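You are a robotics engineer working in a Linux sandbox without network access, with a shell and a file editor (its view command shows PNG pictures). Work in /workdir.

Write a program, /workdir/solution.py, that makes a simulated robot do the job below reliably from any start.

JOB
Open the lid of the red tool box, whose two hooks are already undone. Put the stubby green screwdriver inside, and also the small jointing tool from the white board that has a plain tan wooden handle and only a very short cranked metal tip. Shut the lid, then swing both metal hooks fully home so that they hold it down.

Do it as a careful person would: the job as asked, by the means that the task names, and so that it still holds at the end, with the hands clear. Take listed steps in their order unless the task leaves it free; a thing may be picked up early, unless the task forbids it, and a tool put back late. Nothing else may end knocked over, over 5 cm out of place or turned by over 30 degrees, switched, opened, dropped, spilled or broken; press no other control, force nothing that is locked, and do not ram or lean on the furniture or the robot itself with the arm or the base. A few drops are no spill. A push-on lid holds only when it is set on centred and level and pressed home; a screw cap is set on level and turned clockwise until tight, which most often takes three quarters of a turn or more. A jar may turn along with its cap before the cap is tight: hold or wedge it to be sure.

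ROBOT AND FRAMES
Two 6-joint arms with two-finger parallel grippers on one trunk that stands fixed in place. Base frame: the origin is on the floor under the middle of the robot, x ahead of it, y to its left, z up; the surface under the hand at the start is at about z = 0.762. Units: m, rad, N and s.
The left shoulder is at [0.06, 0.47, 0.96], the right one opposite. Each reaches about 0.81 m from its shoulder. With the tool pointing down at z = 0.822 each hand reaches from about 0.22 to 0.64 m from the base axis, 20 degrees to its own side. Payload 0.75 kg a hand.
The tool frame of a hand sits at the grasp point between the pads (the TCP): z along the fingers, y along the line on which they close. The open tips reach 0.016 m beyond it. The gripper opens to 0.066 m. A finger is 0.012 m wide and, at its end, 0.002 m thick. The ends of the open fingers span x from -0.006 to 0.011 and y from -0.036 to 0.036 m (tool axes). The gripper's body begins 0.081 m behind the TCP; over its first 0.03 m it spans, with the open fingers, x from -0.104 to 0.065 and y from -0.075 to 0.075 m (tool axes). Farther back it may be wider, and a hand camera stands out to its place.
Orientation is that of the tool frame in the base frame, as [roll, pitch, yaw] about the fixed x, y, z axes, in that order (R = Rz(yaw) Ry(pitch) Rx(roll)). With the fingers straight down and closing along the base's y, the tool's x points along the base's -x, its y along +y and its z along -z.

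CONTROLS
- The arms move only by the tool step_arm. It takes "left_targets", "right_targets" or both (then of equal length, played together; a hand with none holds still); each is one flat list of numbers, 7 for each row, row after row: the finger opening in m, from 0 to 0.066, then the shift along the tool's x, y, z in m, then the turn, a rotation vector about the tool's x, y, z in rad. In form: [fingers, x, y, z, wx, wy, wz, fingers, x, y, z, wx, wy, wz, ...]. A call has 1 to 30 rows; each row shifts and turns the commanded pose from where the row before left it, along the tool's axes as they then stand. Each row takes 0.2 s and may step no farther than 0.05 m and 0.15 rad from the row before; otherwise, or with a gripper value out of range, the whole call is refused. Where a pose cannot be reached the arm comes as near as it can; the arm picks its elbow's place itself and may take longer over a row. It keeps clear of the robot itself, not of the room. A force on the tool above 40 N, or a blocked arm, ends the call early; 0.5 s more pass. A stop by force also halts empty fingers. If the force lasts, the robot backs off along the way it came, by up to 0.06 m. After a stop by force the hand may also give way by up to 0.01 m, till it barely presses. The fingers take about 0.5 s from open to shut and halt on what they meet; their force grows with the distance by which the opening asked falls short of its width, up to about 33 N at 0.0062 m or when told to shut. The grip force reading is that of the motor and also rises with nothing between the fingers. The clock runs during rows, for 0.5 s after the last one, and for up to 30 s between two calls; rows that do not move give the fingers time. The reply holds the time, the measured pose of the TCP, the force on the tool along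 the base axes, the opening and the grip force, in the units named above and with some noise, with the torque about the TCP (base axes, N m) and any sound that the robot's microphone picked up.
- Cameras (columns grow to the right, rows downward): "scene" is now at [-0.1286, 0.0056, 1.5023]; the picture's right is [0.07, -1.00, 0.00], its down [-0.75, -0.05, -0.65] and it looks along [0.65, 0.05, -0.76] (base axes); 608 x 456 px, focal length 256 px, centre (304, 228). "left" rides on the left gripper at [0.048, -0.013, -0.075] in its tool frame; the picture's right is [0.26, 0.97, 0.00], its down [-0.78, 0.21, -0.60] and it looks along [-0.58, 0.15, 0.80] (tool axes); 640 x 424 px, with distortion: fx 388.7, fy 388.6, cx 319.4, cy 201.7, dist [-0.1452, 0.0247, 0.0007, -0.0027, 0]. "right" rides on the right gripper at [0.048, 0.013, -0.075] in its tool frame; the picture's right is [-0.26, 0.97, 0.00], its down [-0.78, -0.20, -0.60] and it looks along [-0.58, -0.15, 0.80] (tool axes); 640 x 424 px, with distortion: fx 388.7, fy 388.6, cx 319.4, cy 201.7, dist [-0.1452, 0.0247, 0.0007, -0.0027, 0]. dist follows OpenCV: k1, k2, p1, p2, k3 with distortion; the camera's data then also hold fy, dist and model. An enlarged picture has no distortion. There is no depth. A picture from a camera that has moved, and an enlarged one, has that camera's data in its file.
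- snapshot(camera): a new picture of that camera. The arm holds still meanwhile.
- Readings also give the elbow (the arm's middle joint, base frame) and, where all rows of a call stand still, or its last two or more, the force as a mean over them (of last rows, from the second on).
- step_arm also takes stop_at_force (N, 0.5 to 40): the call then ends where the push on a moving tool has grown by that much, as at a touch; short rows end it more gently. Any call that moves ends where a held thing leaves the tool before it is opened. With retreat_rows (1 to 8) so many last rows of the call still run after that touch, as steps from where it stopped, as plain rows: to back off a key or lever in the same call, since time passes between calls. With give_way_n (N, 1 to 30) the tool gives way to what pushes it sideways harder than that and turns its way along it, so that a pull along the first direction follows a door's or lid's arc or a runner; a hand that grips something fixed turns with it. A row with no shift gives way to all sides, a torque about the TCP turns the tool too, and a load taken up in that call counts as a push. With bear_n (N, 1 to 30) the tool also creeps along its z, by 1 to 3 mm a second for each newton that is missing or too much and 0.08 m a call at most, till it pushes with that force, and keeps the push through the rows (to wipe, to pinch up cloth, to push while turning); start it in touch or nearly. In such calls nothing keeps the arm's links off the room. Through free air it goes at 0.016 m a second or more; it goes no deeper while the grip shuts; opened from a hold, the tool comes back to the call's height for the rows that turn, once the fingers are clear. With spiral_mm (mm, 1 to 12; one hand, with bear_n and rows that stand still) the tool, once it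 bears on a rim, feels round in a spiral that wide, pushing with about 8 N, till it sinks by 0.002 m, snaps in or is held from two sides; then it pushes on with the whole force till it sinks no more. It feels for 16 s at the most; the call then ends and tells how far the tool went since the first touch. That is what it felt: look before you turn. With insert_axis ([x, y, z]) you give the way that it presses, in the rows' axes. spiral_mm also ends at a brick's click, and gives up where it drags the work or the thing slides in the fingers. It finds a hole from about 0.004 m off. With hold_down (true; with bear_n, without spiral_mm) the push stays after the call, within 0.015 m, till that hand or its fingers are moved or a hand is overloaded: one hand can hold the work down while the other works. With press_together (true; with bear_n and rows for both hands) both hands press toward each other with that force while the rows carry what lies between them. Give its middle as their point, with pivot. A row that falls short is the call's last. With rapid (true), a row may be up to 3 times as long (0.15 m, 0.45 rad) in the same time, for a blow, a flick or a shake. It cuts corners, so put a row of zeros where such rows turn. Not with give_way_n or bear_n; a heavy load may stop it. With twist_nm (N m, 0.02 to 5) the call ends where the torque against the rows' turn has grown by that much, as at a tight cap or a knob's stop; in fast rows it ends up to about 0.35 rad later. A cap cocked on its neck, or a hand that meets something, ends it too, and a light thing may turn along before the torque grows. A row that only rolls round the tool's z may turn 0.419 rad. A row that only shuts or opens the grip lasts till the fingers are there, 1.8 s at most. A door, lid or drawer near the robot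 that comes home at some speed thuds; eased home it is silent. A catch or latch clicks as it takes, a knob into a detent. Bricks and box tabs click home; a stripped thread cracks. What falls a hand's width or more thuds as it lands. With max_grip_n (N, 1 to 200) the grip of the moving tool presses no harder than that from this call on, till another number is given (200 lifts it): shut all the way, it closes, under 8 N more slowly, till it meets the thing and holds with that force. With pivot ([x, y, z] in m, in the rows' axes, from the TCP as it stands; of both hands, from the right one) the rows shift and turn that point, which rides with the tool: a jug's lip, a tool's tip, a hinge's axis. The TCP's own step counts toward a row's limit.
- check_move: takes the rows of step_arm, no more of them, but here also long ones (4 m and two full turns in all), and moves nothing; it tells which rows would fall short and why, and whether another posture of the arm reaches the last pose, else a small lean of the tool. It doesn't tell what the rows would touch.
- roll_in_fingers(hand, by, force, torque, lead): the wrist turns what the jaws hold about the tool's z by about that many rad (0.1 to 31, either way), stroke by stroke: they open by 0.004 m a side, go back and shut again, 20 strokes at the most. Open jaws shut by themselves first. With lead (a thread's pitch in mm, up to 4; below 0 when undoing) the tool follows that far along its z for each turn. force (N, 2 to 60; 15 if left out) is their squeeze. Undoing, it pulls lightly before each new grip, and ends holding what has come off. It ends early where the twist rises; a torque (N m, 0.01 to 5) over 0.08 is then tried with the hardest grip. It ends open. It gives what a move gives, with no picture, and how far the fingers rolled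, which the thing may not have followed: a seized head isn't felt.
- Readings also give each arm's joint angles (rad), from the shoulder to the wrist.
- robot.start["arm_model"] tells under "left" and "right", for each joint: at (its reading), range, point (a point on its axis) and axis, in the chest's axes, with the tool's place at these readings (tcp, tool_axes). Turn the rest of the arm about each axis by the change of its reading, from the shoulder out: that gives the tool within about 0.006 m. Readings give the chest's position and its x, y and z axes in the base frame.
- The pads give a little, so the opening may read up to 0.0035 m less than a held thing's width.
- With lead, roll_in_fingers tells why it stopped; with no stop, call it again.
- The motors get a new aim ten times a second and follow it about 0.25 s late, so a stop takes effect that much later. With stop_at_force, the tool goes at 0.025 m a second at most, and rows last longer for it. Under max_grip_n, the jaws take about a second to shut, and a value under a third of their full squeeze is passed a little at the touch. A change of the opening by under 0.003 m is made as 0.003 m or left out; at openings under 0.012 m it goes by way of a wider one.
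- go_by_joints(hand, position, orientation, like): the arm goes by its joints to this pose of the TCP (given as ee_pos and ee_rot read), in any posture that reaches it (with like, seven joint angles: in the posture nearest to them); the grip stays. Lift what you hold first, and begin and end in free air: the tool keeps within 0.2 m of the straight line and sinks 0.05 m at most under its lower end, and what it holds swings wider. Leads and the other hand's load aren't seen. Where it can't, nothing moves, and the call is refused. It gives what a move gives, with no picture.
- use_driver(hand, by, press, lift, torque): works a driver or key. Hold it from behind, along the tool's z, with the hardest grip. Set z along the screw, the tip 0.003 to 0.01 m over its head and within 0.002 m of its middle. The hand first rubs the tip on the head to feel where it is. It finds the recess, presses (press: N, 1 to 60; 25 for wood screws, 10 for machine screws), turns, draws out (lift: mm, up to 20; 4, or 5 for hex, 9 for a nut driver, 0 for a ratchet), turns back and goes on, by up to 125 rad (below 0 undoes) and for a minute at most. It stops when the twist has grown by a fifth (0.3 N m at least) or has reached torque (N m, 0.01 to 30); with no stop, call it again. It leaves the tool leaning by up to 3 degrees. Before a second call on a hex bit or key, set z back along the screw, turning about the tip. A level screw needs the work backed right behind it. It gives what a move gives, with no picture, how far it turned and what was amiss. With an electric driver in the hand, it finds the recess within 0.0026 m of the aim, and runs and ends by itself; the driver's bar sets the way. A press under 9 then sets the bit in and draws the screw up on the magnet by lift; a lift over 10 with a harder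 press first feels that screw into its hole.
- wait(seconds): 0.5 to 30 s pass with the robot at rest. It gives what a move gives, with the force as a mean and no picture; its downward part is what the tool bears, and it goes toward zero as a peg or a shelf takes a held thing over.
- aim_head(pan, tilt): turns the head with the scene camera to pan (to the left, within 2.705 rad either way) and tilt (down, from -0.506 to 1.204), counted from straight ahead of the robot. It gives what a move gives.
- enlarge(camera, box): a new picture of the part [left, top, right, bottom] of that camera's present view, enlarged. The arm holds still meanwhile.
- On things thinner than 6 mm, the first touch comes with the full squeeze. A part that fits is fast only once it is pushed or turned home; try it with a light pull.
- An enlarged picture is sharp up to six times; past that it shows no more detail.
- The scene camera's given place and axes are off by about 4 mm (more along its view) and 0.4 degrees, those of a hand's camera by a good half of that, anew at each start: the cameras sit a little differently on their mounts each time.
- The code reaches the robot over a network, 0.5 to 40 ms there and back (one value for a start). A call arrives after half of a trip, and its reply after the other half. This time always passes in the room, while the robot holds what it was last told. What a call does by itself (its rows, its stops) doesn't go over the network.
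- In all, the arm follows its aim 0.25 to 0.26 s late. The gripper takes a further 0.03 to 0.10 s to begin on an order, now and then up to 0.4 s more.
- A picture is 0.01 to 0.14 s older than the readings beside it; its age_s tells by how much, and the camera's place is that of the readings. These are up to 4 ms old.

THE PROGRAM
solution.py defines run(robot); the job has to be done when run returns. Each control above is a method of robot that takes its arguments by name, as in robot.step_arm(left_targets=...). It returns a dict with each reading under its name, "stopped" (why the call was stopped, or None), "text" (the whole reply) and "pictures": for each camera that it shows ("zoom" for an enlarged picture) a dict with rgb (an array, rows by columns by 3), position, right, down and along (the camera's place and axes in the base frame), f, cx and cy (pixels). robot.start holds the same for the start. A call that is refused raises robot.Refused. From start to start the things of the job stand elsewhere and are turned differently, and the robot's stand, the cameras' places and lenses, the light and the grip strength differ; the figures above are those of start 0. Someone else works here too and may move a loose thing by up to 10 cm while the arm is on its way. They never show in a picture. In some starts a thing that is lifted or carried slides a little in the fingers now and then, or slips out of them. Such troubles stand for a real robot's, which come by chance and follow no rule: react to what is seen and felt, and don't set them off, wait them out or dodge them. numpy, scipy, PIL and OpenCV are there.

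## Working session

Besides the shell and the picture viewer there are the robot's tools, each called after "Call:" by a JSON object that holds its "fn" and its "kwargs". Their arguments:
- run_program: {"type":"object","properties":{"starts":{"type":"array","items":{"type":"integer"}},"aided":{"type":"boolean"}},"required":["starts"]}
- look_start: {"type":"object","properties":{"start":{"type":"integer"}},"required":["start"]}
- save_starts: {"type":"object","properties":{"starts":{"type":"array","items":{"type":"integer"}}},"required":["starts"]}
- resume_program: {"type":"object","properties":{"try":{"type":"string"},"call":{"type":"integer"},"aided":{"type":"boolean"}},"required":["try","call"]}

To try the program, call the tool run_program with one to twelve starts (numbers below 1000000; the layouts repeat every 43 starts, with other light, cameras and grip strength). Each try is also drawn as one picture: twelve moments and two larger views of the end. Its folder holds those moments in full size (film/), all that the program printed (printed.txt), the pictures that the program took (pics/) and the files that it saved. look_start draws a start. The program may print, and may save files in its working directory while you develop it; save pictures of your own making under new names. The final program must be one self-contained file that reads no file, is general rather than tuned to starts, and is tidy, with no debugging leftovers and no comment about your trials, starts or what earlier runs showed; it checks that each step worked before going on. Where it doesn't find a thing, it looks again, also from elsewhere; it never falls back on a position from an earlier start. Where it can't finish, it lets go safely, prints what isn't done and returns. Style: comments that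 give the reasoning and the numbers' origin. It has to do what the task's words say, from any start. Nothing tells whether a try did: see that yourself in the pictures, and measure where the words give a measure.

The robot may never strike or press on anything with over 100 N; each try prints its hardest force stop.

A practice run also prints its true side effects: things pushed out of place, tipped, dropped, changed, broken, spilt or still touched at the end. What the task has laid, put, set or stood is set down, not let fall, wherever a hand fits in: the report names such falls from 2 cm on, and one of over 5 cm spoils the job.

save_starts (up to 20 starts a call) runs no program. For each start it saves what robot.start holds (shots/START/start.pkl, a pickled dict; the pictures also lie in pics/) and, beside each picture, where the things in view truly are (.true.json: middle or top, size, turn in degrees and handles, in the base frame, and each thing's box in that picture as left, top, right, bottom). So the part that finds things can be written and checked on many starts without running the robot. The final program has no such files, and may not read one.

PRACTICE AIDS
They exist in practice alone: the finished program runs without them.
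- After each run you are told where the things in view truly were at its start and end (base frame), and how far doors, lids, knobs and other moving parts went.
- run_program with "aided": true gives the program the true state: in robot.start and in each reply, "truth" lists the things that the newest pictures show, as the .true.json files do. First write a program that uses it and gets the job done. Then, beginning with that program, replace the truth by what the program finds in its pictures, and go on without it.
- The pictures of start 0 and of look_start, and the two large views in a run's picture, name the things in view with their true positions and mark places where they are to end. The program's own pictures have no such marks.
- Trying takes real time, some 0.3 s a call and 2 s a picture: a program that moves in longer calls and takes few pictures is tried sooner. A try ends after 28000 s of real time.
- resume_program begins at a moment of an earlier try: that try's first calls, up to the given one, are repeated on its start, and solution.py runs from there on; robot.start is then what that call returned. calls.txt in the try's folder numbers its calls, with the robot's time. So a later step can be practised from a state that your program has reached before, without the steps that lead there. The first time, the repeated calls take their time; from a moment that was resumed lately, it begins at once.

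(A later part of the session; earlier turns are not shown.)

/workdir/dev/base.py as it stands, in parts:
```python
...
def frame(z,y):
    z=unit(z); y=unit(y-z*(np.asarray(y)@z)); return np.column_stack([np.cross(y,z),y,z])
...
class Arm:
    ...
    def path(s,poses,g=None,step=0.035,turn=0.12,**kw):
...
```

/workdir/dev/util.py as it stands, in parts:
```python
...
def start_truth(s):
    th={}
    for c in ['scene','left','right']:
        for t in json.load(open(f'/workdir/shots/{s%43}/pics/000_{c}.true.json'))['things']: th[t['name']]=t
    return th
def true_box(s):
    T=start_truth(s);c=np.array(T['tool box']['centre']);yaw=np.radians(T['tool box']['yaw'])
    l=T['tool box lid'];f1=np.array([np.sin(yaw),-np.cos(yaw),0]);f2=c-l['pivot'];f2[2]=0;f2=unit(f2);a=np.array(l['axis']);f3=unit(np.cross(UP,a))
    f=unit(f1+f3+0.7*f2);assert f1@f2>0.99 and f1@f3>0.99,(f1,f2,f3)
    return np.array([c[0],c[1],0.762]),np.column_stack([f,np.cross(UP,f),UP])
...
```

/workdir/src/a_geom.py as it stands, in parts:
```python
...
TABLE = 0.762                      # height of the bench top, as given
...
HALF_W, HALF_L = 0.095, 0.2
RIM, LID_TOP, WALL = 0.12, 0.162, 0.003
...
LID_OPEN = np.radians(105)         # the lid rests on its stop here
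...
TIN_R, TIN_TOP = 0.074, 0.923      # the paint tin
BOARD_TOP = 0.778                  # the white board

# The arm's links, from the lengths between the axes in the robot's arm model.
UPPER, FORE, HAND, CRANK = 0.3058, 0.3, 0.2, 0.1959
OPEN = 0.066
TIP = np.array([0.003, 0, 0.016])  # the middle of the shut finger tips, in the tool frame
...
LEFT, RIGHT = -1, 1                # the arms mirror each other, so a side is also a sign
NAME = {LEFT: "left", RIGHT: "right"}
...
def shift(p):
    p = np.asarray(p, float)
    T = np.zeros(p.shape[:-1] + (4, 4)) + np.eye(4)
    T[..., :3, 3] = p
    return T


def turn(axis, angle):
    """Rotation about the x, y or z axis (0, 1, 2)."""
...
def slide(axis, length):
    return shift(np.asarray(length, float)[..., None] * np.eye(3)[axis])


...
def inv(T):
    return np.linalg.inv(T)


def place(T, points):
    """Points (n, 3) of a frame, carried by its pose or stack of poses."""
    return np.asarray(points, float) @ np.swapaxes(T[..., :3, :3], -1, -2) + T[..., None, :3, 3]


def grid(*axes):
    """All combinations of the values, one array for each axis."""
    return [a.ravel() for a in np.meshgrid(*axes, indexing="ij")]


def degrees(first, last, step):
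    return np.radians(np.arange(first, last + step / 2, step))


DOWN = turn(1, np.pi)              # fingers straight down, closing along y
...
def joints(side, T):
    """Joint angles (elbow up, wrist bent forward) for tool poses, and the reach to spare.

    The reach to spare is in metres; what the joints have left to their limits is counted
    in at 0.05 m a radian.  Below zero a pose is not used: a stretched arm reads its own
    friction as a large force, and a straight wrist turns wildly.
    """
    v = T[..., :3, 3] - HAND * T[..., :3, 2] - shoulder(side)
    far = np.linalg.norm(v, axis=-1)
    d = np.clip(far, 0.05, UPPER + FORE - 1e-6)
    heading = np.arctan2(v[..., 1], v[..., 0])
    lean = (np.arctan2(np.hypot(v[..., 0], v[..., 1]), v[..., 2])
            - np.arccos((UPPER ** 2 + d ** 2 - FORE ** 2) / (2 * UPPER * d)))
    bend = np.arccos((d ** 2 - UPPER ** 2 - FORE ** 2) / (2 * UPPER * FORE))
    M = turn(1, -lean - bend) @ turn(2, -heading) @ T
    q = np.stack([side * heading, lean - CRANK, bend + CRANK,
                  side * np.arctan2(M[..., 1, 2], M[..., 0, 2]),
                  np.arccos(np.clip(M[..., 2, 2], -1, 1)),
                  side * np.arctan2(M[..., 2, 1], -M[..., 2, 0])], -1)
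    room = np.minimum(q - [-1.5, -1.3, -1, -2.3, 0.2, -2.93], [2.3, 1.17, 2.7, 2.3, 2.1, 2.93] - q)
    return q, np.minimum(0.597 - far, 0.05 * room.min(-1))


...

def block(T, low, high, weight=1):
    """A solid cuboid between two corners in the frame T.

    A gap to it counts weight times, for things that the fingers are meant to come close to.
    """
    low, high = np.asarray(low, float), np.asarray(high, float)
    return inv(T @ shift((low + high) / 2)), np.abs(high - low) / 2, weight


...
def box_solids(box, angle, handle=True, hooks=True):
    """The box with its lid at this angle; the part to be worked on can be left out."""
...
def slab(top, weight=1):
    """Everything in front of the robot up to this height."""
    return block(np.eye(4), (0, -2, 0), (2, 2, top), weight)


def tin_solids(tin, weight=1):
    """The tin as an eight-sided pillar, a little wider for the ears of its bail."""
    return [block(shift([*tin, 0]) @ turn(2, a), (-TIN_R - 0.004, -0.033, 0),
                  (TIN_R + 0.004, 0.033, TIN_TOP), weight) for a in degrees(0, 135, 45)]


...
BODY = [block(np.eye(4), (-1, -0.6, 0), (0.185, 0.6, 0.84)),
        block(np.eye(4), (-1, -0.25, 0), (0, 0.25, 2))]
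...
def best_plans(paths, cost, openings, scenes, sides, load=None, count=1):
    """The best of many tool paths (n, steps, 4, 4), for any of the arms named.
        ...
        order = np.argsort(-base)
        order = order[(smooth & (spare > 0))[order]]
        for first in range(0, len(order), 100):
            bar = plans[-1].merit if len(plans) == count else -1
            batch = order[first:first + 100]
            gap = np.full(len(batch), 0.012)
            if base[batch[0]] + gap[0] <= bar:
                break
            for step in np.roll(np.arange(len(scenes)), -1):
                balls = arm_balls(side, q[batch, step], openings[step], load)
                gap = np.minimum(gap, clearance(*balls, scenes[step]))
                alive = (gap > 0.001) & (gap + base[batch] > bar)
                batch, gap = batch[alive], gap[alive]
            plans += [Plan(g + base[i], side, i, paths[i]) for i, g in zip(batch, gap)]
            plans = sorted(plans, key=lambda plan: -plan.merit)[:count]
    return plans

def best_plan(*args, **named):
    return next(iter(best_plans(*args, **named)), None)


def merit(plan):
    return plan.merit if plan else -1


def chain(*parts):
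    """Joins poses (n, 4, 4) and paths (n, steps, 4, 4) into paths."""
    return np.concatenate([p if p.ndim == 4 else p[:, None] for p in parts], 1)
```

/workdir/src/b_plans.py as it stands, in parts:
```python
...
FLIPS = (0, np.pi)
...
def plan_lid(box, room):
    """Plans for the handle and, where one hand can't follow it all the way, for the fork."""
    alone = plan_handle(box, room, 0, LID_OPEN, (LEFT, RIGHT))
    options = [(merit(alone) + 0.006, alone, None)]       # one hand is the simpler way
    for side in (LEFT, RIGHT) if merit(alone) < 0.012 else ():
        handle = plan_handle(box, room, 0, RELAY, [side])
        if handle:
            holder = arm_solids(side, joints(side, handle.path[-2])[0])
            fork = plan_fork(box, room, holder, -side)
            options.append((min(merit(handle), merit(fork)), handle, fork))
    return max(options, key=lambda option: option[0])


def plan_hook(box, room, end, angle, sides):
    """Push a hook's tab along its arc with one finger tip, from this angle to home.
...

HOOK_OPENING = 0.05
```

```bash
cd /workdir; python - <<'EOF'
s=open('src/a_geom.py').read()
s=s.replace("[2.3, 1.17, 2.7, 2.3, 2.1, 2.93]","[2.3, 1.17, 2.85, 2.3, 2.1, 2.93]").replace("0.05 * room.min(-1)","0.12 * room.min(-1)").replace("in at 0.05 m a radian","in at 0.12 m a radian")
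s=s.replace('''
# The arm's links,''','''
# The two tools, each in a frame at the middle of its handle with x toward the tip: the
# handle's radius and half length, and the line of the metal part.
Tool = namedtuple("Tool", "name radius half metal")
SCREWDRIVER = Tool("screwdriver", 0.0168, 0.026, [(0.026, 0), (0.069, 0)])
JOINTER = Tool("jointer", 0.013, 0.0625, [(0.066, 0), (0.066, -0.065), (0.094, -0.065)])

# The arm's links,''')
s=s.replace('''def block(T, low''','''def tool_balls(tool, pose):
    """A tool that lies at this pose, as balls."""
    along = np.linspace(-1, 1, 5) * (tool.half - 0.7 * tool.radius)
    balls = [(x, 0, 0, tool.radius) for x in along]
    for a, b in zip(tool.metal, tool.metal[1:]):
        balls += [(x, y, 0, 0.005) for x, y in np.linspace(a, b, 4)]
    balls = np.array(balls)
    return np.c_[place(pose, balls[:, :3]), balls[:, 3]]


def block(T, low''')
open('src/a_geom.py','w').write(s)
s=open('src/b_plans.py').read()
s=s.replace('''

HOOK_OPENING = 0.05
''','''

def tool_opening(tool):
    """Wide enough for a few millimetres of error, narrow enough for tools that lie beside."""
    return 2 * tool.radius + 0.022


def plan_picks(tool, pose, room, sides):
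    """Ways to take a lying tool by its handle, the best one for each lean of each hand.

    The finger tips go a few millimetres below the handle's axis.  The path: standing off with
    the camera on the tool, above it, at it, lifted.
    """
    support = pose[2, 3] - tool.radius
    under = block(shift([*pose[:2, 3], support]), (-0.07, -0.07, -0.2), (0.07, 0.07, 0), 3)
    roll, along, dip = grid(degrees(-24, 24, 8), np.array([-0.5, -0.2, 0, 0.2]) * tool.half,
                            tool.radius - np.array([0.005, 0.008]))
    plans = []
    for side, pitch, flip in itertools.product(sides, degrees(-60, 60, 10), FLIPS):
        hold = (pose @ slide(0, along) @ turn(0, roll) @ slide(2, -dip) @ turn(1, pitch) @ DOWN
                @ turn(2, flip) @ shift(-TIP))
        over = slide(2, 0.04) @ hold
        cost = (0.004 * pitch ** 2 + 0.02 * roll ** 2 + 0.1 * np.abs(along)
                + (tool.radius - 0.005 - dip))
        paths = chain(over @ shift([0.02, 0, -0.05]), over, hold, slide(2, 0.07) @ hold)
        plans += best_plans(paths, cost, [tool_opening(tool)] * 4, [room + [under]] * 4, [side])
    return sorted(plans, key=merit, reverse=True)


def plan_put(tool, grasp, box, room, side):
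    """Lay a tool on the floor of the open box; grasp is the hand's pose in the tool's frame.

    The path: above the rim, halfway, down.
    """
    straight = len(tool.metal) == 2          # may be laid on any side, and a little aslant
    x, y, yaw, slant, roll, aslant = grid(
        np.linspace(-0.04, 0.04, 5), np.linspace(-0.14, 0.14, 11), degrees(0, 345, 15),
        degrees(-15, 15, 15) * straight if straight else [0], degrees(-12, 12, 12), (0, 0.6))
    lying = turn(2, yaw) @ turn(1, slant) @ turn(0, roll)
    balls = tool_balls(tool, np.eye(4))
    height = WALL + 0.002 - (place(lying, balls[:, :3])[..., 2] - balls[:, 3]).min(1)
    down = box @ shift(np.c_[x, y, height]) @ lying @ grasp
    way = Z - aslant[:, None] * down[:, :3, 2] * [1, 1, 0]
    cost = 0.3 * (height - WALL - 0.002 - tool.radius) + 0.01 * (slant ** 2 + roll ** 2)
    solids = [slab(TABLE, 3)] + room + box_solids(box, LID_OPEN)
    return best_plan(chain(shift(0.15 * way) @ down, shift(0.1 * way) @ down,
                           shift(0.05 * way) @ down, down)[:, ::-1],
                     cost + 0.002 * aslant + 0.005 * np.abs(y), [tool_opening(tool)] * 4,
                     [solids] * 4, [side], tool_balls(tool, inv(grasp)))


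def plan_stow(tool, pose, box, room, enough=0.012):
    """The way to take a tool that also lets the same hand lay it in the box, and its merit."""
    best = -1, None
    for pick in plan_picks(tool, pose, room + box_solids(box, LID_OPEN), (LEFT, RIGHT)):
        if best[0] >= min(pick.merit, enough):
            break
        put = plan_put(tool, inv(pose) @ pick.path[2], box, room, pick.side)
        best = max(best, (min(pick.merit, merit(put)), pick), key=lambda option: option[0])
    return best
''')
s=s.replace('''RELAY = ''','''HOOK_OPENING = 0.05                # keeps the idle finger clear of the hook and its pin
RELAY = ''')
s=s.replace("options = [(merit(alone) + 0.006, alone, None)]       # one hand is the simpler way","options = [(merit(alone), alone, None)]")
s=s.replace("if merit(alone) < 0.012 else ()","if merit(alone) < 0.004 else ()")
s=s.replace("for step in np.roll(np.arange(len(scenes)), -1):","for step in range(len(scenes)):")
open('src/b_plans.py','w').write(s)
s=open('src/a_geom.py').read()
s=s.replace("for step in np.roll(np.arange(len(scenes)), -1):","for step in range(len(scenes)):")
open('src/a_geom.py','w').write(s)
EOF
cat > dev/feas.py <<'EOF'
import sys,time
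exec(''.join(open(f'/workdir/src/{f}.py').read() for f in('a_geom','b_plans')))
from util import true_box,start_truth
def boxT(s):
    c,B=true_box(s);T=shift(c);T[:3,:3]=B;return T
def things(s):
    T=start_truth(s);a=T['stubby screwdriver']['centre']
    return shift(a)@turn(2,-np.pi/2)@shift([-0.0215,0,0.0005]),shift([a[0]+0.294,a[1]-0.643,0.791])@turn(2,np.radians(67))@shift([-0.0155,0.0275,0]),a[:2]
def d(p): return '%s%5.1f'%(NAME[p.side][0],p.merit*1000) if p else '  --  '
if __name__=='__main__':
  for s in range(int(sys.argv[1]),43,2):
    box=boxT(s);sd,jt,tin=things(s);room=[slab(TABLE)]+BODY+tin_solids(tin);A=box[0,0]<0
    t=time.time();m,h,f=plan_lid(box,room);t1=time.time();o=[]
    for end in(1,-1):
        p=plan_hook(box,room,end,np.radians(50),(LEFT,RIGHT));o.append(d(p))
    t2=time.time()
    for tool,pose in((SCREWDRIVER,sd),(JOINTER,jt)):
        m,p=plan_stow(tool,pose,box,BODY+tin_solids(tin,3)+[slab(BOARD_TOP-0.02,3)]);o.append(d(p)+' %5.1f'%(m*1000 if m>-1 else -99))
        if p:
            z=(inv(pose)@p.path[2])[:3,2];o[-1]+=' p%3.0f r%3.0f'%(np.degrees(np.arcsin(z[0])),np.degrees(np.arctan2(z[1],-z[2])))
    print('%2d'%s,'A' if A else 'B',d(h),d(f),'|',' | '.join(o),'%.1f %.1f'%(t1-t,time.time()-t2),flush=True)
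EOF
cd dev; export OMP_NUM_THREADS=1; (python feas.py 0 > /tmp/f0 & python feas.py 1 > /tmp/f1; wait); sort -n /tmp/f0 /tmp/f1
```

```text
 0 B l  8.6   --   |   --   | r 17.6 |   --   -99.0 | r 17.0  15.6 p 40 r -0 0.3 11.3
 1 B r 22.0 l 19.7 | l 12.2 | r 17.6 | l 22.0  14.7 p  0 r -0 | r 18.5  17.8 p 20 r -0 0.5 0.6
 2 A r 12.0 l 15.9 | r 13.0 | l 12.9 | l 22.0  17.2 p  0 r -0 | r 17.0  15.9 p 40 r -0 0.2 0.7
 3 A r 21.0 l 11.5 | r 14.0 | l 16.9 | l 20.4  15.0 p-10 r  0 | r 18.5  18.5 p 20 r -0 0.2 1.2
 4 B l  6.0   --   |   --   | r 17.6 | l 16.4   0.8 p 40 r -0 | r 18.5  18.4 p 20 r -0 0.3 4.0
 5 A r  6.0   --   | r 13.6 | l  9.4 | l 22.0  17.1 p  0 r -0 | r 18.0  18.0 p 20 r -0 0.1 0.7
 6 B r 16.7   --   |   --   |   --   | l 12.9   3.5 p 50 r -0 |   --   -99.0 0.1 3.1
 7 A l 10.9 r 21.3 | r  9.0 | l 15.8 | l 22.0  15.5 p  0 r -0 | r 18.0  18.0 p 20 r -0 0.2 0.6
 8 A l 15.2 r 20.9 | r 11.3 | l 15.8 | l 22.0  16.9 p  0 r -0 | r 18.0  18.0 p 20 r -0 0.2 0.6
 9 A l 14.7 r 21.2 | r  8.4 | l 15.8 | l 22.0  16.9 p  0 r -0 | r 18.0  18.0 p 20 r -0 0.2 0.6
10 B l 10.2   --   |   --   | r 17.6 |   --   -99.0 | r 17.9  17.0 p 30 r  0 0.2 7.1
11 A r 13.1 l 21.3 | r 17.0 | l 16.3 | l 22.0  17.5 p  0 r -0 | r 17.0  17.0 p 40 r -0 0.2 0.8
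12 A r 10.4   --   | r 17.6 | l 16.9 | l 20.4  13.3 p-10 r  0 | r 17.9  16.6 p 30 r  0 0.1 1.3
13 B r  8.5   --   |   --   | r 16.0 | l 20.4  13.7 p 10 r  0 | r 18.0  17.3 p 20 r -0 0.2 1.3
14 A l 20.9 r 21.2 | r  8.6 | l 12.9 | l 22.0  17.2 p  0 r -0 | r 18.0  18.0 p 20 r -0 0.2 0.7
15 B r 21.9 l 20.8 | l 16.8 | r-16.4 | l 22.0  17.1 p  0 r -0 |   --   -99.0 0.4 3.1
16 A l 19.9 r 17.8 | r 17.8 | l 17.4 | l 20.4  14.1 p-10 r  0 | r 18.5  18.4 p 20 r -0 0.2 1.2
17 A l 11.8 r 21.2 | r 11.1 | l 12.9 | l 22.0  16.3 p  0 r -0 | r 18.0  18.0 p 20 r -0 0.2 0.6
18 A l 16.9 r 14.8 | r 15.6 | l 15.8 | l 22.0  16.9 p  0 r -0 | r 18.0  18.0 p 20 r -0 0.2 0.6
19 A l  8.9 r 21.3 | r  7.7 | l 15.8 | l 22.0  14.5 p  0 r -0 | r 18.0  18.0 p 20 r -0 0.2 0.6
20 B r  9.5   --   |   --   |   --   | l 20.4  14.0 p 10 r  0 |   --   -99.0 0.2 0.8
21 B r  9.7   --   |   --   | r 17.6 |   --   -99.0 | r 17.6  17.5 p  0 r -8 0.2 2.0
22 A r 10.2   --   | r 15.0 | l  8.8 | l 22.0  17.0 p  0 r -0 | r 18.0  18.0 p 20 r -0 0.1 0.7
23 B l 17.4 r 20.8 |   --   | r 17.6 | l 17.9   5.5 p 30 r  0 | r 18.5  18.5 p 20 r -0 0.4 4.4
24 A r 15.5 l 20.7 | r 17.8 | l 17.6 | l 22.0  17.1 p  0 r -0 | r 18.5  18.5 p 20 r -0 0.2 0.7
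25 B r  8.8   --   |   --   | r 16.2 |   --   -99.0 | r 18.5  17.8 p 20 r -0 0.2 3.2
26 A l 12.6 r 15.9 | r 12.9 | l 13.0 | l 22.0  16.9 p  0 r -0 | r 18.0  18.0 p 20 r -0 0.2 0.6
27 A r 20.1 l 16.4 | r 17.8 | l 17.1 | l 22.0  13.6 p  0 r -0 | r 18.5  18.5 p 20 r -0 0.2 0.6
28 A l 14.5 r 21.2 | r 15.7 | l 12.9 | l 22.0  17.0 p  0 r -0 | r 18.0  18.0 p 20 r -0 0.2 0.6
29 B r  4.6   --   | l 16.1 | r  6.9 | l 22.0  17.1 p  0 r -0 | r 17.9  13.9 p 30 r  0 0.3 0.8
30 A r 21.5 l 20.6 | r  8.4 | l 13.4 | l 22.0  17.2 p  0 r -0 | r 18.5  18.5 p 20 r -0 0.2 0.8
31 A l 18.5 r 16.1 | r 16.1 | l 12.7 | l 22.0  17.3 p  0 r -0 | r 17.0  17.0 p 40 r -0 0.2 0.7
32 A l 21.0 r 18.5 | r 17.8 | l 13.2 | l 22.0  17.2 p  0 r -0 | r 18.0  18.0 p 20 r -0 0.2 0.7
33 A l  5.1   --   | r 17.8 | l 10.8 | l 22.0  17.1 p  0 r -0 | r 18.0  18.0 p 20 r -0 0.1 0.7
34 B r  9.3   --   | l  6.4 |   --   | l 22.0  17.1 p  0 r -0 |   --   -99.0 0.3 4.0
35 B r  8.7   --   | l 16.1 | r -0.7 | l 22.0  15.9 p  0 r -0 |   --   -99.0 0.3 3.1
36 B l 21.9 r 21.2 | l  3.9 | r 17.6 | l 17.9  12.2 p 30 r  0 | r 17.0  13.8 p 40 r -0 0.5 8.2
37 A r 21.0 l 15.9 | r 13.8 | l  8.7 | l 22.0  17.3 p  0 r -0 | r 17.9  16.9 p 30 r  0 0.2 0.8
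38 A l 19.7 r 20.9 | r 12.7 | l 16.7 | l 22.0  16.9 p  0 r -0 | r 18.5  18.5 p 20 r -0 0.2 0.7
39 B r 14.0   --   | l 16.6 |   --   | l 18.5  13.5 p 20 r -0 |   --   -99.0 0.2 4.2
40 B l  7.6   --   |   --   | r 17.6 | l 20.4  14.8 p 10 r  0 | r 18.0  17.6 p 20 r -0 0.3 1.6
41 A r 15.4 l 21.2 | r 17.4 | l 16.9 | l 22.0  17.3 p  0 r -0 | r 17.0  17.0 p 40 r -0 0.2 0.7
42 A l 17.9 r 21.2 | r  9.9 | l 15.8 | l 22.0  17.0 p  0 r -0 | r 18.0  18.0 p 20 r -0 0.2 0.7
```

```bash
cd /workdir/dev; cat > feas2.py <<'EOF'
exec(open('feas.py').read().split("if __name__")[0])
B=[0,1,4,6,10,13,15,20,21,23,25,29,34,35,36,39,40]
for s in B[int(sys.argv[1])::2]:
    box0=boxT(s);sd,jt,tin=things(s);room=[slab(TABLE)]+BODY+tin_solids(tin);print('start',s,box0[:2,3],np.degrees(np.arctan2(box0[1,1],box0[0,1])).round())
    for dx in(0,-0.04,-0.08):
      row=[]
      for dy in(0.08,0.04,0,-0.04,-0.08):
        box=shift([dx,dy,0])@box0
        P=place(box,[[a,b,0.1] for a in np.linspace(-HALF_W,HALF_W,5) for b in np.linspace(-HALF_L,HALF_L,11)])
        if P[:,0].min()<0.187 and dx<0 or np.linalg.norm(P[:,:2]-tin,axis=1).min()<TIN_R+0.012:row.append(' '*19);continue
        m=[plan_lid(box,room)[0]]+[merit(plan_hook(box,room,end,np.radians(50),(LEFT,RIGHT))) for end in(1,-1)]
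        m+=[plan_stow(tool,pose,box,BODY+tin_solids(tin,3)+[slab(BOARD_TOP-0.02,3)],0.008)[0] for tool,pose in((SCREWDRIVER,sd),(JOINTER,jt))]
        row.append(' '.join('%3.0f'%(x*1000) if x>0 else '  -' for x in m))
      print('%5.2f'%dx,' |'.join(row),flush=True)
EOF
export OMP_NUM_THREADS=1; time (python feas2.py 0 > /tmp/f0 & python feas2.py 1 > /tmp/f1; wait); cat /tmp/f0 /tmp/f1
```

```text
start 0 [0.407 0.034] 73.0
 0.00                     |  8   -  18   -  16 |  9   -  18   -  16 |  8   -  18   -  15 |  8   -  18  12  14
-0.04   6   5  18  14  13 |  9   4  18   8  14 | 21   2  18  12  15 | 21   -  18  12  14 | 21   -  18   9  14
-0.08                     |                    |                    |                    |                   
start 4 [ 0.388 -0.139] 69.0
 0.00                     |  7   -  18   3  18 |  6   -  18   1  18 | 12   -  18   -  18 |  -   -  18   -  18
-0.04                     | 20   -  18  14  19 | 18   -  18  12  18 | 15   -  18   3  18 |  8   -  18   -  18
-0.08                     |                    |                    |                    |                   
start 10 [0.376 0.058] 51.0
 0.00                     |                    | 10   -  18   -  17 | 10   -  18   -  17 | 10   -  18   -  17
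-0.04                     |                    |                    |                    |                   
-0.08                     |                    |                    |                    |                   
start 15 [ 0.404 -0.068] 103.0
 0.00   5  17   -  17  13 |  4  16   -  17  10 | 21  17   -  17   - |  9  17   -  15   - |  9  15   1  10  10
-0.04  19   8   6  17  12 | 21  10   8  17  12 |  5  17  10  17  13 | 21  18  11  16  17 | 21  17  11  13  15
-0.08                     |                    |                    |                    |                   
start 21 [ 0.412 -0.232] 69.0
 0.00                     |                    | 10   -  18   -  17 | 10   -  18   -  14 | 10   -  18   -  14
-0.04                     |                    |  -   -  18   -  16 |  3   -  18   -  14 |  5   -  18   -   -
-0.08                     |                    |                    |                    |                   
start 25 [ 0.445 -0.15 ] 80.0
 0.00                     |  7   -  16   8  18 |  9   -  16   -  18 |  9   -  16   -  18 | 11   -  16   -  18
-0.04                     |  7   -  18  10  18 |  6   -  18   8  18 |  9   -  18   -  18 |  6   -  17   -  17
-0.08                     | 20   -  18  10  18 | 17   -  18  13  18 | 13   -  18   8  18 |  4   -  18   -  17
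start 34 [ 0.365 -0.082] 112.0
 0.00                     |                    |  9   6   -  17   - |  8   8   -  15  13 |  5  18   -  11  14
-0.04                     |                    |                    |                    |                   
-0.08                     |                    |                    |                    |                   
start 36 [0.36  0.052] 73.0
 0.00                     | 21   5  18  13  14 | 21   4  18  12  14 | 21   -  18  12  14 | 21   -  18  14  14
-0.04                     |                    |                    |                    |                   
-0.08                     |                    |                    |                    |                   
start 40 [ 0.417 -0.069] 81.0
 0.00   6   -  17  11  17 |  8   -  17  14  18 |  8   -  18  15  18 |  7   -  18   8  18 |  6   -  18   6  18
-0.04  21  10  18  11  18 | 20   8  18  12  18 | 20   4  18  11  18 | 19   -  18  15  18 | 16   -  18  11  18
-0.08  21  16  18  17  18 | 21  15  18  16  18 | 20  11  18  17  18 | 20   7  18  15  18 | 17   2  18   9  18
start 1 [ 0.354 -0.129] 90.0
 0.00                     | 20  11  18  17  18 | 20  12  18  15  18 | 14   8  18   9  17 |  8   4  17   9  17
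-0.04                     | 20   2  18  17  18 | 20   6  18  16  18 | 20  10  18  13  17 | 18  11  18   9   -
-0.08                     |                    |                    |                    |                   
start 6 [ 0.415 -0.211] 127.0
 0.00  15   -   -  12   - | 15   -   -   8   - | 17   -   -   3   - | 19  13   -   -   - | 20  13   -   -   -
-0.04                     |                    |                    |                    |                   
-0.08                     |                    |                    |                    |                   
start 13 [ 0.443 -0.073] 85.0
 0.00   8   0  14  14  17 |  9   -  15   9  17 |  8   -  16  14  17 |  9   -  16  10  17 |  9   -  15   4  16
-0.04  20  10  17  14  17 | 20   7  17  15  18 | 17   4  17  12  18 | 15   -  17  14  18 | 12   -  17  10  18
-0.08  20  16  18  17  18 | 20  15  18  17  18 | 19  11  18  15  18 | 17   8  18  14  18 | 14   2  18  14  18
start 20 [ 0.446 -0.123] 103.0
 0.00                     |                    |  9   -   -   9   - | 12   -   -   9   - | 12   -   -   -   -
-0.04                     |                    |  9   -   -  13   - | 10   -   1  11   - |  8   0   2   6   -
-0.08                     |  5   -  10  17   - | 20   -  11  16   - | 21   -  11  11   - | 21   8  11   9   -
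start 23 [ 0.366 -0.136] 69.0
 0.00                     | 21   -  18   9  18 | 17   -  18   5  18 | 13   -  18   -  18 |  6   -  18   -  18
-0.04                     |                    |                    |                    |                   
-0.08                     |                    |                    |                    |                   
start 29 [ 0.407 -0.062] 98.0
 0.00   6  17   3  17  13 |  5  17   5  17  11 |  5  16   7  17  10 |  6  15   7  15  13 |  8  14   8  10  17
-0.04  20  15  10  17  17 | 21  15  12  17  16 | 21  18  14  17  17 | 21  17  15  17  18 | 20  16  15  14  18
-0.08                     | 19   9  16  17  18 | 21  17  16  17  18 | 21  18  16  17  18 | 21  17  16  15  17
start 35 [ 0.419 -0.084] 101.0
 0.00   5  17   -  17  14 |  4  17   -  17  11 |  9  16   -  16   - | 10  15   -  12   - | 12  13   0  10   9
-0.04  21  15   8  17  13 | 21  18  10  17  13 |  5  17  10  17  15 |  9  17  11  15  17 |  9  15  11   9  14
-0.08  20   8  14  17  17 | 21  13  15  17  17 | 21  18  16  17  18 | 21  18  16  16  17 | 21  17  16  13  17
start 39 [ 0.413 -0.161] 110.0
 0.00  11   9   -  16   - | 11  16   -  13   - | 14  17   -  10   - | 14  15   -   6   - | 12  14   -   -   -
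-0.04   9   8   -  17   - | 10  11   -  15  13 |  7  18   1  10  16 |  6  18   4  10   - |  5  17   4   1   -
-0.08                     |                    |                    |                    |                   
real	4m10.810s
user	6m36.014s
sys	0m13.485s
```

```bash
cd /workdir/dev; cat > feas2.py <<'EOF'
exec(open('feas.py').read().split("if __name__")[0])
B=[0,4,6,10,20,21,25,34,39,23]
for s in B[int(sys.argv[1])::2]:
    box0=boxT(s);sd,jt,tin=things(s);room=[slab(TABLE)]+BODY+tin_solids(tin);yaw=np.arctan2(box0[1,0],box0[0,0]);print('start',s,box0[:2,3],np.degrees(yaw).round())
    for x,a in((0.38,0),(0.34,0),(0.35,-np.sign(yaw)*0.17)):
      row=[]
      for dy in(0.04,0,-0.04,-0.08):
        box=shift([x,box0[1,3]+dy,TABLE])@turn(2,a)
        P=place(box,[[a,b,0.1] for a in np.linspace(-HALF_W,HALF_W,5) for b in np.linspace(-HALF_L,HALF_L,11)])
        if P[:,0].min()<0.187 or np.linalg.norm(P[:,:2]-tin,axis=1).min()<TIN_R+0.012:row.append(' '*19);continue
        m=[plan_lid(box,room)[0]]+[merit(plan_hook(box,room,end,np.radians(50),(LEFT,RIGHT))) for end in(1,-1)]
        m+=[plan_stow(tool,pose,box,BODY+tin_solids(tin,3)+[slab(BOARD_TOP-0.02,3)],0.008)[0] for tool,pose in((SCREWDRIVER,sd),(JOINTER,jt))]
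        row.append(' '.join('%3.0f'%(x*1000) if x>0 else '  -' for x in m))
      print('%5.2f %3.0f'%(x,np.degrees(a)),' |'.join(row),flush=True)
EOF
export OMP_NUM_THREADS=1; time (python feas2.py 0 > /tmp/f0 & python feas2.py 1 > /tmp/f1; wait); cat /tmp/f0 /tmp/f1
```

```text
start 0 [0.407 0.034] -17.0
 0.38   0  20  16  15  17  17 | 20  16  16  17  17 | 19  16  16  17  17 | 20  15  16  17  17
 0.34   0  20  18  17  17  17 | 20  18  17  17  17 | 20  18  18  17  17 | 20  17  18  17  17
 0.35  10  20  12   8  17  13 | 21  18  10  17  13 | 21  18  13  17  13 | 21  18  15  17  13
start 6 [ 0.415 -0.211] 37.0
 0.38   0   9   -  16   9   6 |  6   -  16   5   6 |  5   -  16   -   - |  7   -  14   -   -
 0.34   0  16   -  18  10   6 | 11   -  17   9   5 |  3   -  16   -   - |  -   -  17   -   -
 0.35 -10  16   -  18  10   6 | 11   -  18   5   6 |  -   -  18   -   - |  -   -  18   -   -
start 20 [ 0.446 -0.123] 13.0
 0.38   0  16   -  16  15   - | 12   -  16  14   - |  9   -  16  12   - |  7   -  16   7   -
 0.34   0  16   -  18  17   - | 18   -  18  16   - | 19   3  18  12   - | 13   -  18   9   -
 0.35 -10  20   -  18  14   - | 19   -  18  13   - | 17   -  18  12   - | 11   -  18   7   -
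start 25 [ 0.445 -0.15 ] -10.0
 0.38   0  15  12  16  15  18 | 10   8  16  10  18 |  8   1  16   8  17 |  2   -  16   -  12
 0.34   0  20   6  18  17  18 | 20  13  18  14  17 | 15   9  18  11  17 |  6   3  17   5   -
 0.35  10  21   2  16  17  18 | 21   7  16  14  17 | 21  12  16  11  17 | 20   9  14   6   -
start 39 [ 0.413 -0.161] 20.0
 0.38   0  14  10  16  14  18 |  9   7  16   8  17 |  7   -  16   7  17 |  6   -  16   -   -
 0.34   0  20  15  18  16  18 | 20  13  18  12  17 | 13   8  18  10  16 |  6   1  16   1   -
 0.35 -10  20   2  18  13  18 | 17   -  18  12  18 | 12   -  18   8  17 |  2   -  18   -  11
start 4 [ 0.388 -0.139] -21.0
 0.38   0  17  12  16  15  18 | 11   8  16  12  18 |  8   3  16   9  17 |  6   -  16   1  17
 0.34   0  20   4  18  17  18 | 20  15  18  15  18 | 17  11  18   9  17 |  8   6  17   8   -
 0.35  10  21   4  16  17  18 | 21   4  16  15  17 | 21  12  16   9  17 | 20  10  15   8   -
start 10 [0.376 0.058] -39.0
 0.38   0                     | 20  16  15  17  17 | 20  16  16  17  17 | 20  16  16  17  17
 0.34   0                     | 20  14  17  17  17 | 20  18  18  17  17 | 20  18  18  17  17
 0.35  10                     | 20   8  10  17  17 | 21  15  11  17  17 | 21  18  14  17  17
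start 21 [ 0.412 -0.232] -21.0
 0.38   0   7   -  16   8  15 |  2   -  16   -  15 |  6   -  16   -   - |  8   -  13   -   -
 0.34   0  12   -  18  10  14 |  6   -  17   5   - |  -   -  17   -   - |  -   -  16   -   -
 0.35  10  15   -  16  11  14 | 15   -  14   5  10 | 14   -  13   -   - |  -   -  12   -   -
start 34 [ 0.365 -0.082] 22.0
 0.38   0  20  15  16  17  17 | 19  13  16  15  18 | 14  10  16  14  18 |  9   6  16   8  17
 0.34   0  19  12  18  17  18 | 20  16  18  17  18 | 20  15  18  16  18 | 20  13  18  12  17
 0.35 -10  21  10  18  15  18 | 20   7  18  15  18 | 19   2  18  13  18 | 17   -  18  11  18
start 23 [ 0.366 -0.136] -21.0
 0.38   0  17  11  16  15  18 | 12   9  16  12  18 |  9   4  16   8  17 |  6   -  16   3  17
 0.34   0  20   4  18  17  18 | 20  14  18  15  18 | 17  10  18  10  17 |  8   6  17   9   7
 0.35  10  21   5  16  17  18 | 21   4  16  15  17 | 21  10  16  10  17 | 20  10  15   9   8
real	2m2.223s
user	3m40.172s
sys	0m9.974s
```

```bash
cd /workdir/dev; python err1.py; cat ../runs/007_start8/printed.txt | cut -c1-230 | head -20
```

```text
8 right dq [-0.5  0.1 -0.6  1.   1.3  0.6] cam [-1.8  2.   2.5] res mm [1.3 1.4 1.6] deg [0.34 0.23 0.14] chi2 3.0
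8 left dq [-0.1 -0.1 -0.   0.7 -0.2 -0. ] cam [-1.9 -0.1  2.2] res mm [1.3 1.1 0.6] deg [0.17 0.27 0.16] chi2 1.5
6 right dq [ 1.  -0.4  0.7 -1.4 -2.4 -1.1] cam [-0.5  1.3 -0.6] res mm [0.5 0.9 1.5] deg [0.15 0.13 0.24] chi2 2.8
6 left dq [-0.8 -0.3  0.4  2.5  0.  -0.8] cam [ 0.3 -0.7 -0.9] res mm [1.4 1.1 1. ] deg [0.12 0.37 0.11] chi2 2.1
9 right dq [ 0.7  0.2 -0.  -1.4 -0.8 -0.1] cam [-1.4  0.9 -1. ] res mm [2.2 2.2 2.4] deg [0.21 0.44 0.18] chi2 4.2
9 left dq [-1.4  0.3 -0.9  2.9  1.9  1.2] cam [0.  1.3 1. ] res mm [1.7 1.3 0.7] deg [0.26 0.4  0.28] chi2 1.6
13 right dq [-0.5 -0.1  0.3  1.7 -0.8 -0.7] cam [ 1.2  1.7 -1.8] res mm [2.  0.8 1.6] deg [0.18 0.32 0.1 ] chi2 4.0
13 left dq [-0.2 -0.4  0.6  1.1 -0.3  3. ] cam [ 0.2 -0.7 -2.7] res mm [2.4 1.8 3. ] deg [0.35 0.39 0.2 ] chi2 7.5
above right p [ 0.3336 -0.1492  1.1112] err [-3.6103 -5.6709  1.3737] rerr [-0.4  0.4 -0.7] F [-7.9, -9.3, -5.9] w 0.066 q [0.869, -0.117, 0.0, 1.621, -0.012, 1.124, -0.73] []
near right p [ 0.3557 -0.122   1.0154] err [-1.1733 -1.239   7.4868] rerr [ 0.5 -0.2 -0.2] F [-0.4, 0.5, 5.9] w 0.066 q [0.869, 0.014, 0.0, 1.798, -0.007, 0.796, -0.737] []
at right p [ 0.3739 -0.1011  0.9572] err [-2.6363 -3.1072  1.2   ] rerr [-0.2  0.3 -0.2] F [-7.4, -10.5, 0.1] w 0.066 q [0.867, 0.166, 0.0, 1.799, -0.009, 0.656, -0.737] []
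grip right p [ 0.3742 -0.1003  0.9568] err [-2.3363 -2.3072  0.8   ] rerr [-0.4  0.1 -0.1] F [-5.0, -6.1, 3.7] w 0.0092 q [0.871, 0.168, 0.0, 1.798, -0.017, 0.656, -0.73] []
lift right p [ 0.3845 -0.1003  0.9661] err [-6.3538 -1.8644 -5.6277] rerr [-0.9  0.9  0.3] F [-16.4, -13.8, -7.3] w 0.0092 q [0.812, 0.218, 0.0, 1.67, 0.127, 0.824, -0.848] []
{'name': 'tool box lid', 'centre': [0.382, -0.082, 0.925], 'handles': [[0.387, -0.082, 0.966]], 'moves': 'turns', 'axis': [0.03, 1.0, 0.0], 'pivot': [0.475, -0.085, 0.882], 'now': 6.1, 'shut_open': [0.0, 105.0]}
lift right p [ 0.4027 -0.1008  0.98  ] err [-4.9835 -1.8439 -4.7291] rerr [-0.9  0.8  0.3] F [-16.2, -14.1, -8.7] w 0.009 q [0.749, 0.284, 0.0, 1.515, 0.223, 0.997, -0.913] []
{'name': 'tool box lid', 'centre': [0.392, -0.082, 0.942], 'handles': [[0.405, -0.082, 0.982]], 'moves': 'turns', 'axis': [0.03, 1.0, 0.0], 'pivot': [0.476, -0.085, 0.882], 'now': 17.0, 'shut_open': [0.0, 105.0]}
lift right p [ 0.4225 -0.1015  0.9905] err [-4.0142 -1.9615 -4.1091] rerr [-0.9  0.7  0.3] F [-18.7, -14.5, -7.8] w 0.0089 q [0.691, 0.372, 0.0, 1.34, 0.293, 1.169, -0.939] []
{'name': 'tool box lid', 'centre': [0.405, -0.082, 0.957], 'handles': [[0.424, -0.083, 0.993]], 'moves': 'turns', 'axis': [0.03, 1.0, 0.0], 'pivot': [0.476, -0.085, 0.882], 'now': 27.6, 'shut_open': [0.0, 105.0]}
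lift right p [ 0.4443 -0.1016  0.9973] err [-2.4735 -1.4349 -3.7675] rerr [-0.9  0.4  0.3] F [-20.4, -14.0, -9.1] w 0.0088 q [0.637, 0.489, 0.0, 1.133, 0.353, 1.347, -0.942] []
{'name': 'tool box lid', 'centre': [0.42, -0.082, 0.969], 'handles': [[0.446, -0.083, 1.001]], 'moves': 'turns', 'axis': [0.03, 1.0, 0.0], 'pivot': [0.476, -0.084, 0.882], 'now': 38.5, 'shut_open': [0.0, 105.0]}
clock: 22.8
left_ee_pos: [0.2468, 0.5524, 1.1497]
left_ee_rot: [-3.124, 0.005, -3.138]
left_force: [-2.7, -1.4, -2.7]
left_mean force: [-3.04, -2.06, -3.29]
left_torque: [0.14, -0.13, 0.06]
left_grip_width: 0.066
left_grasp_force: 0.1
```

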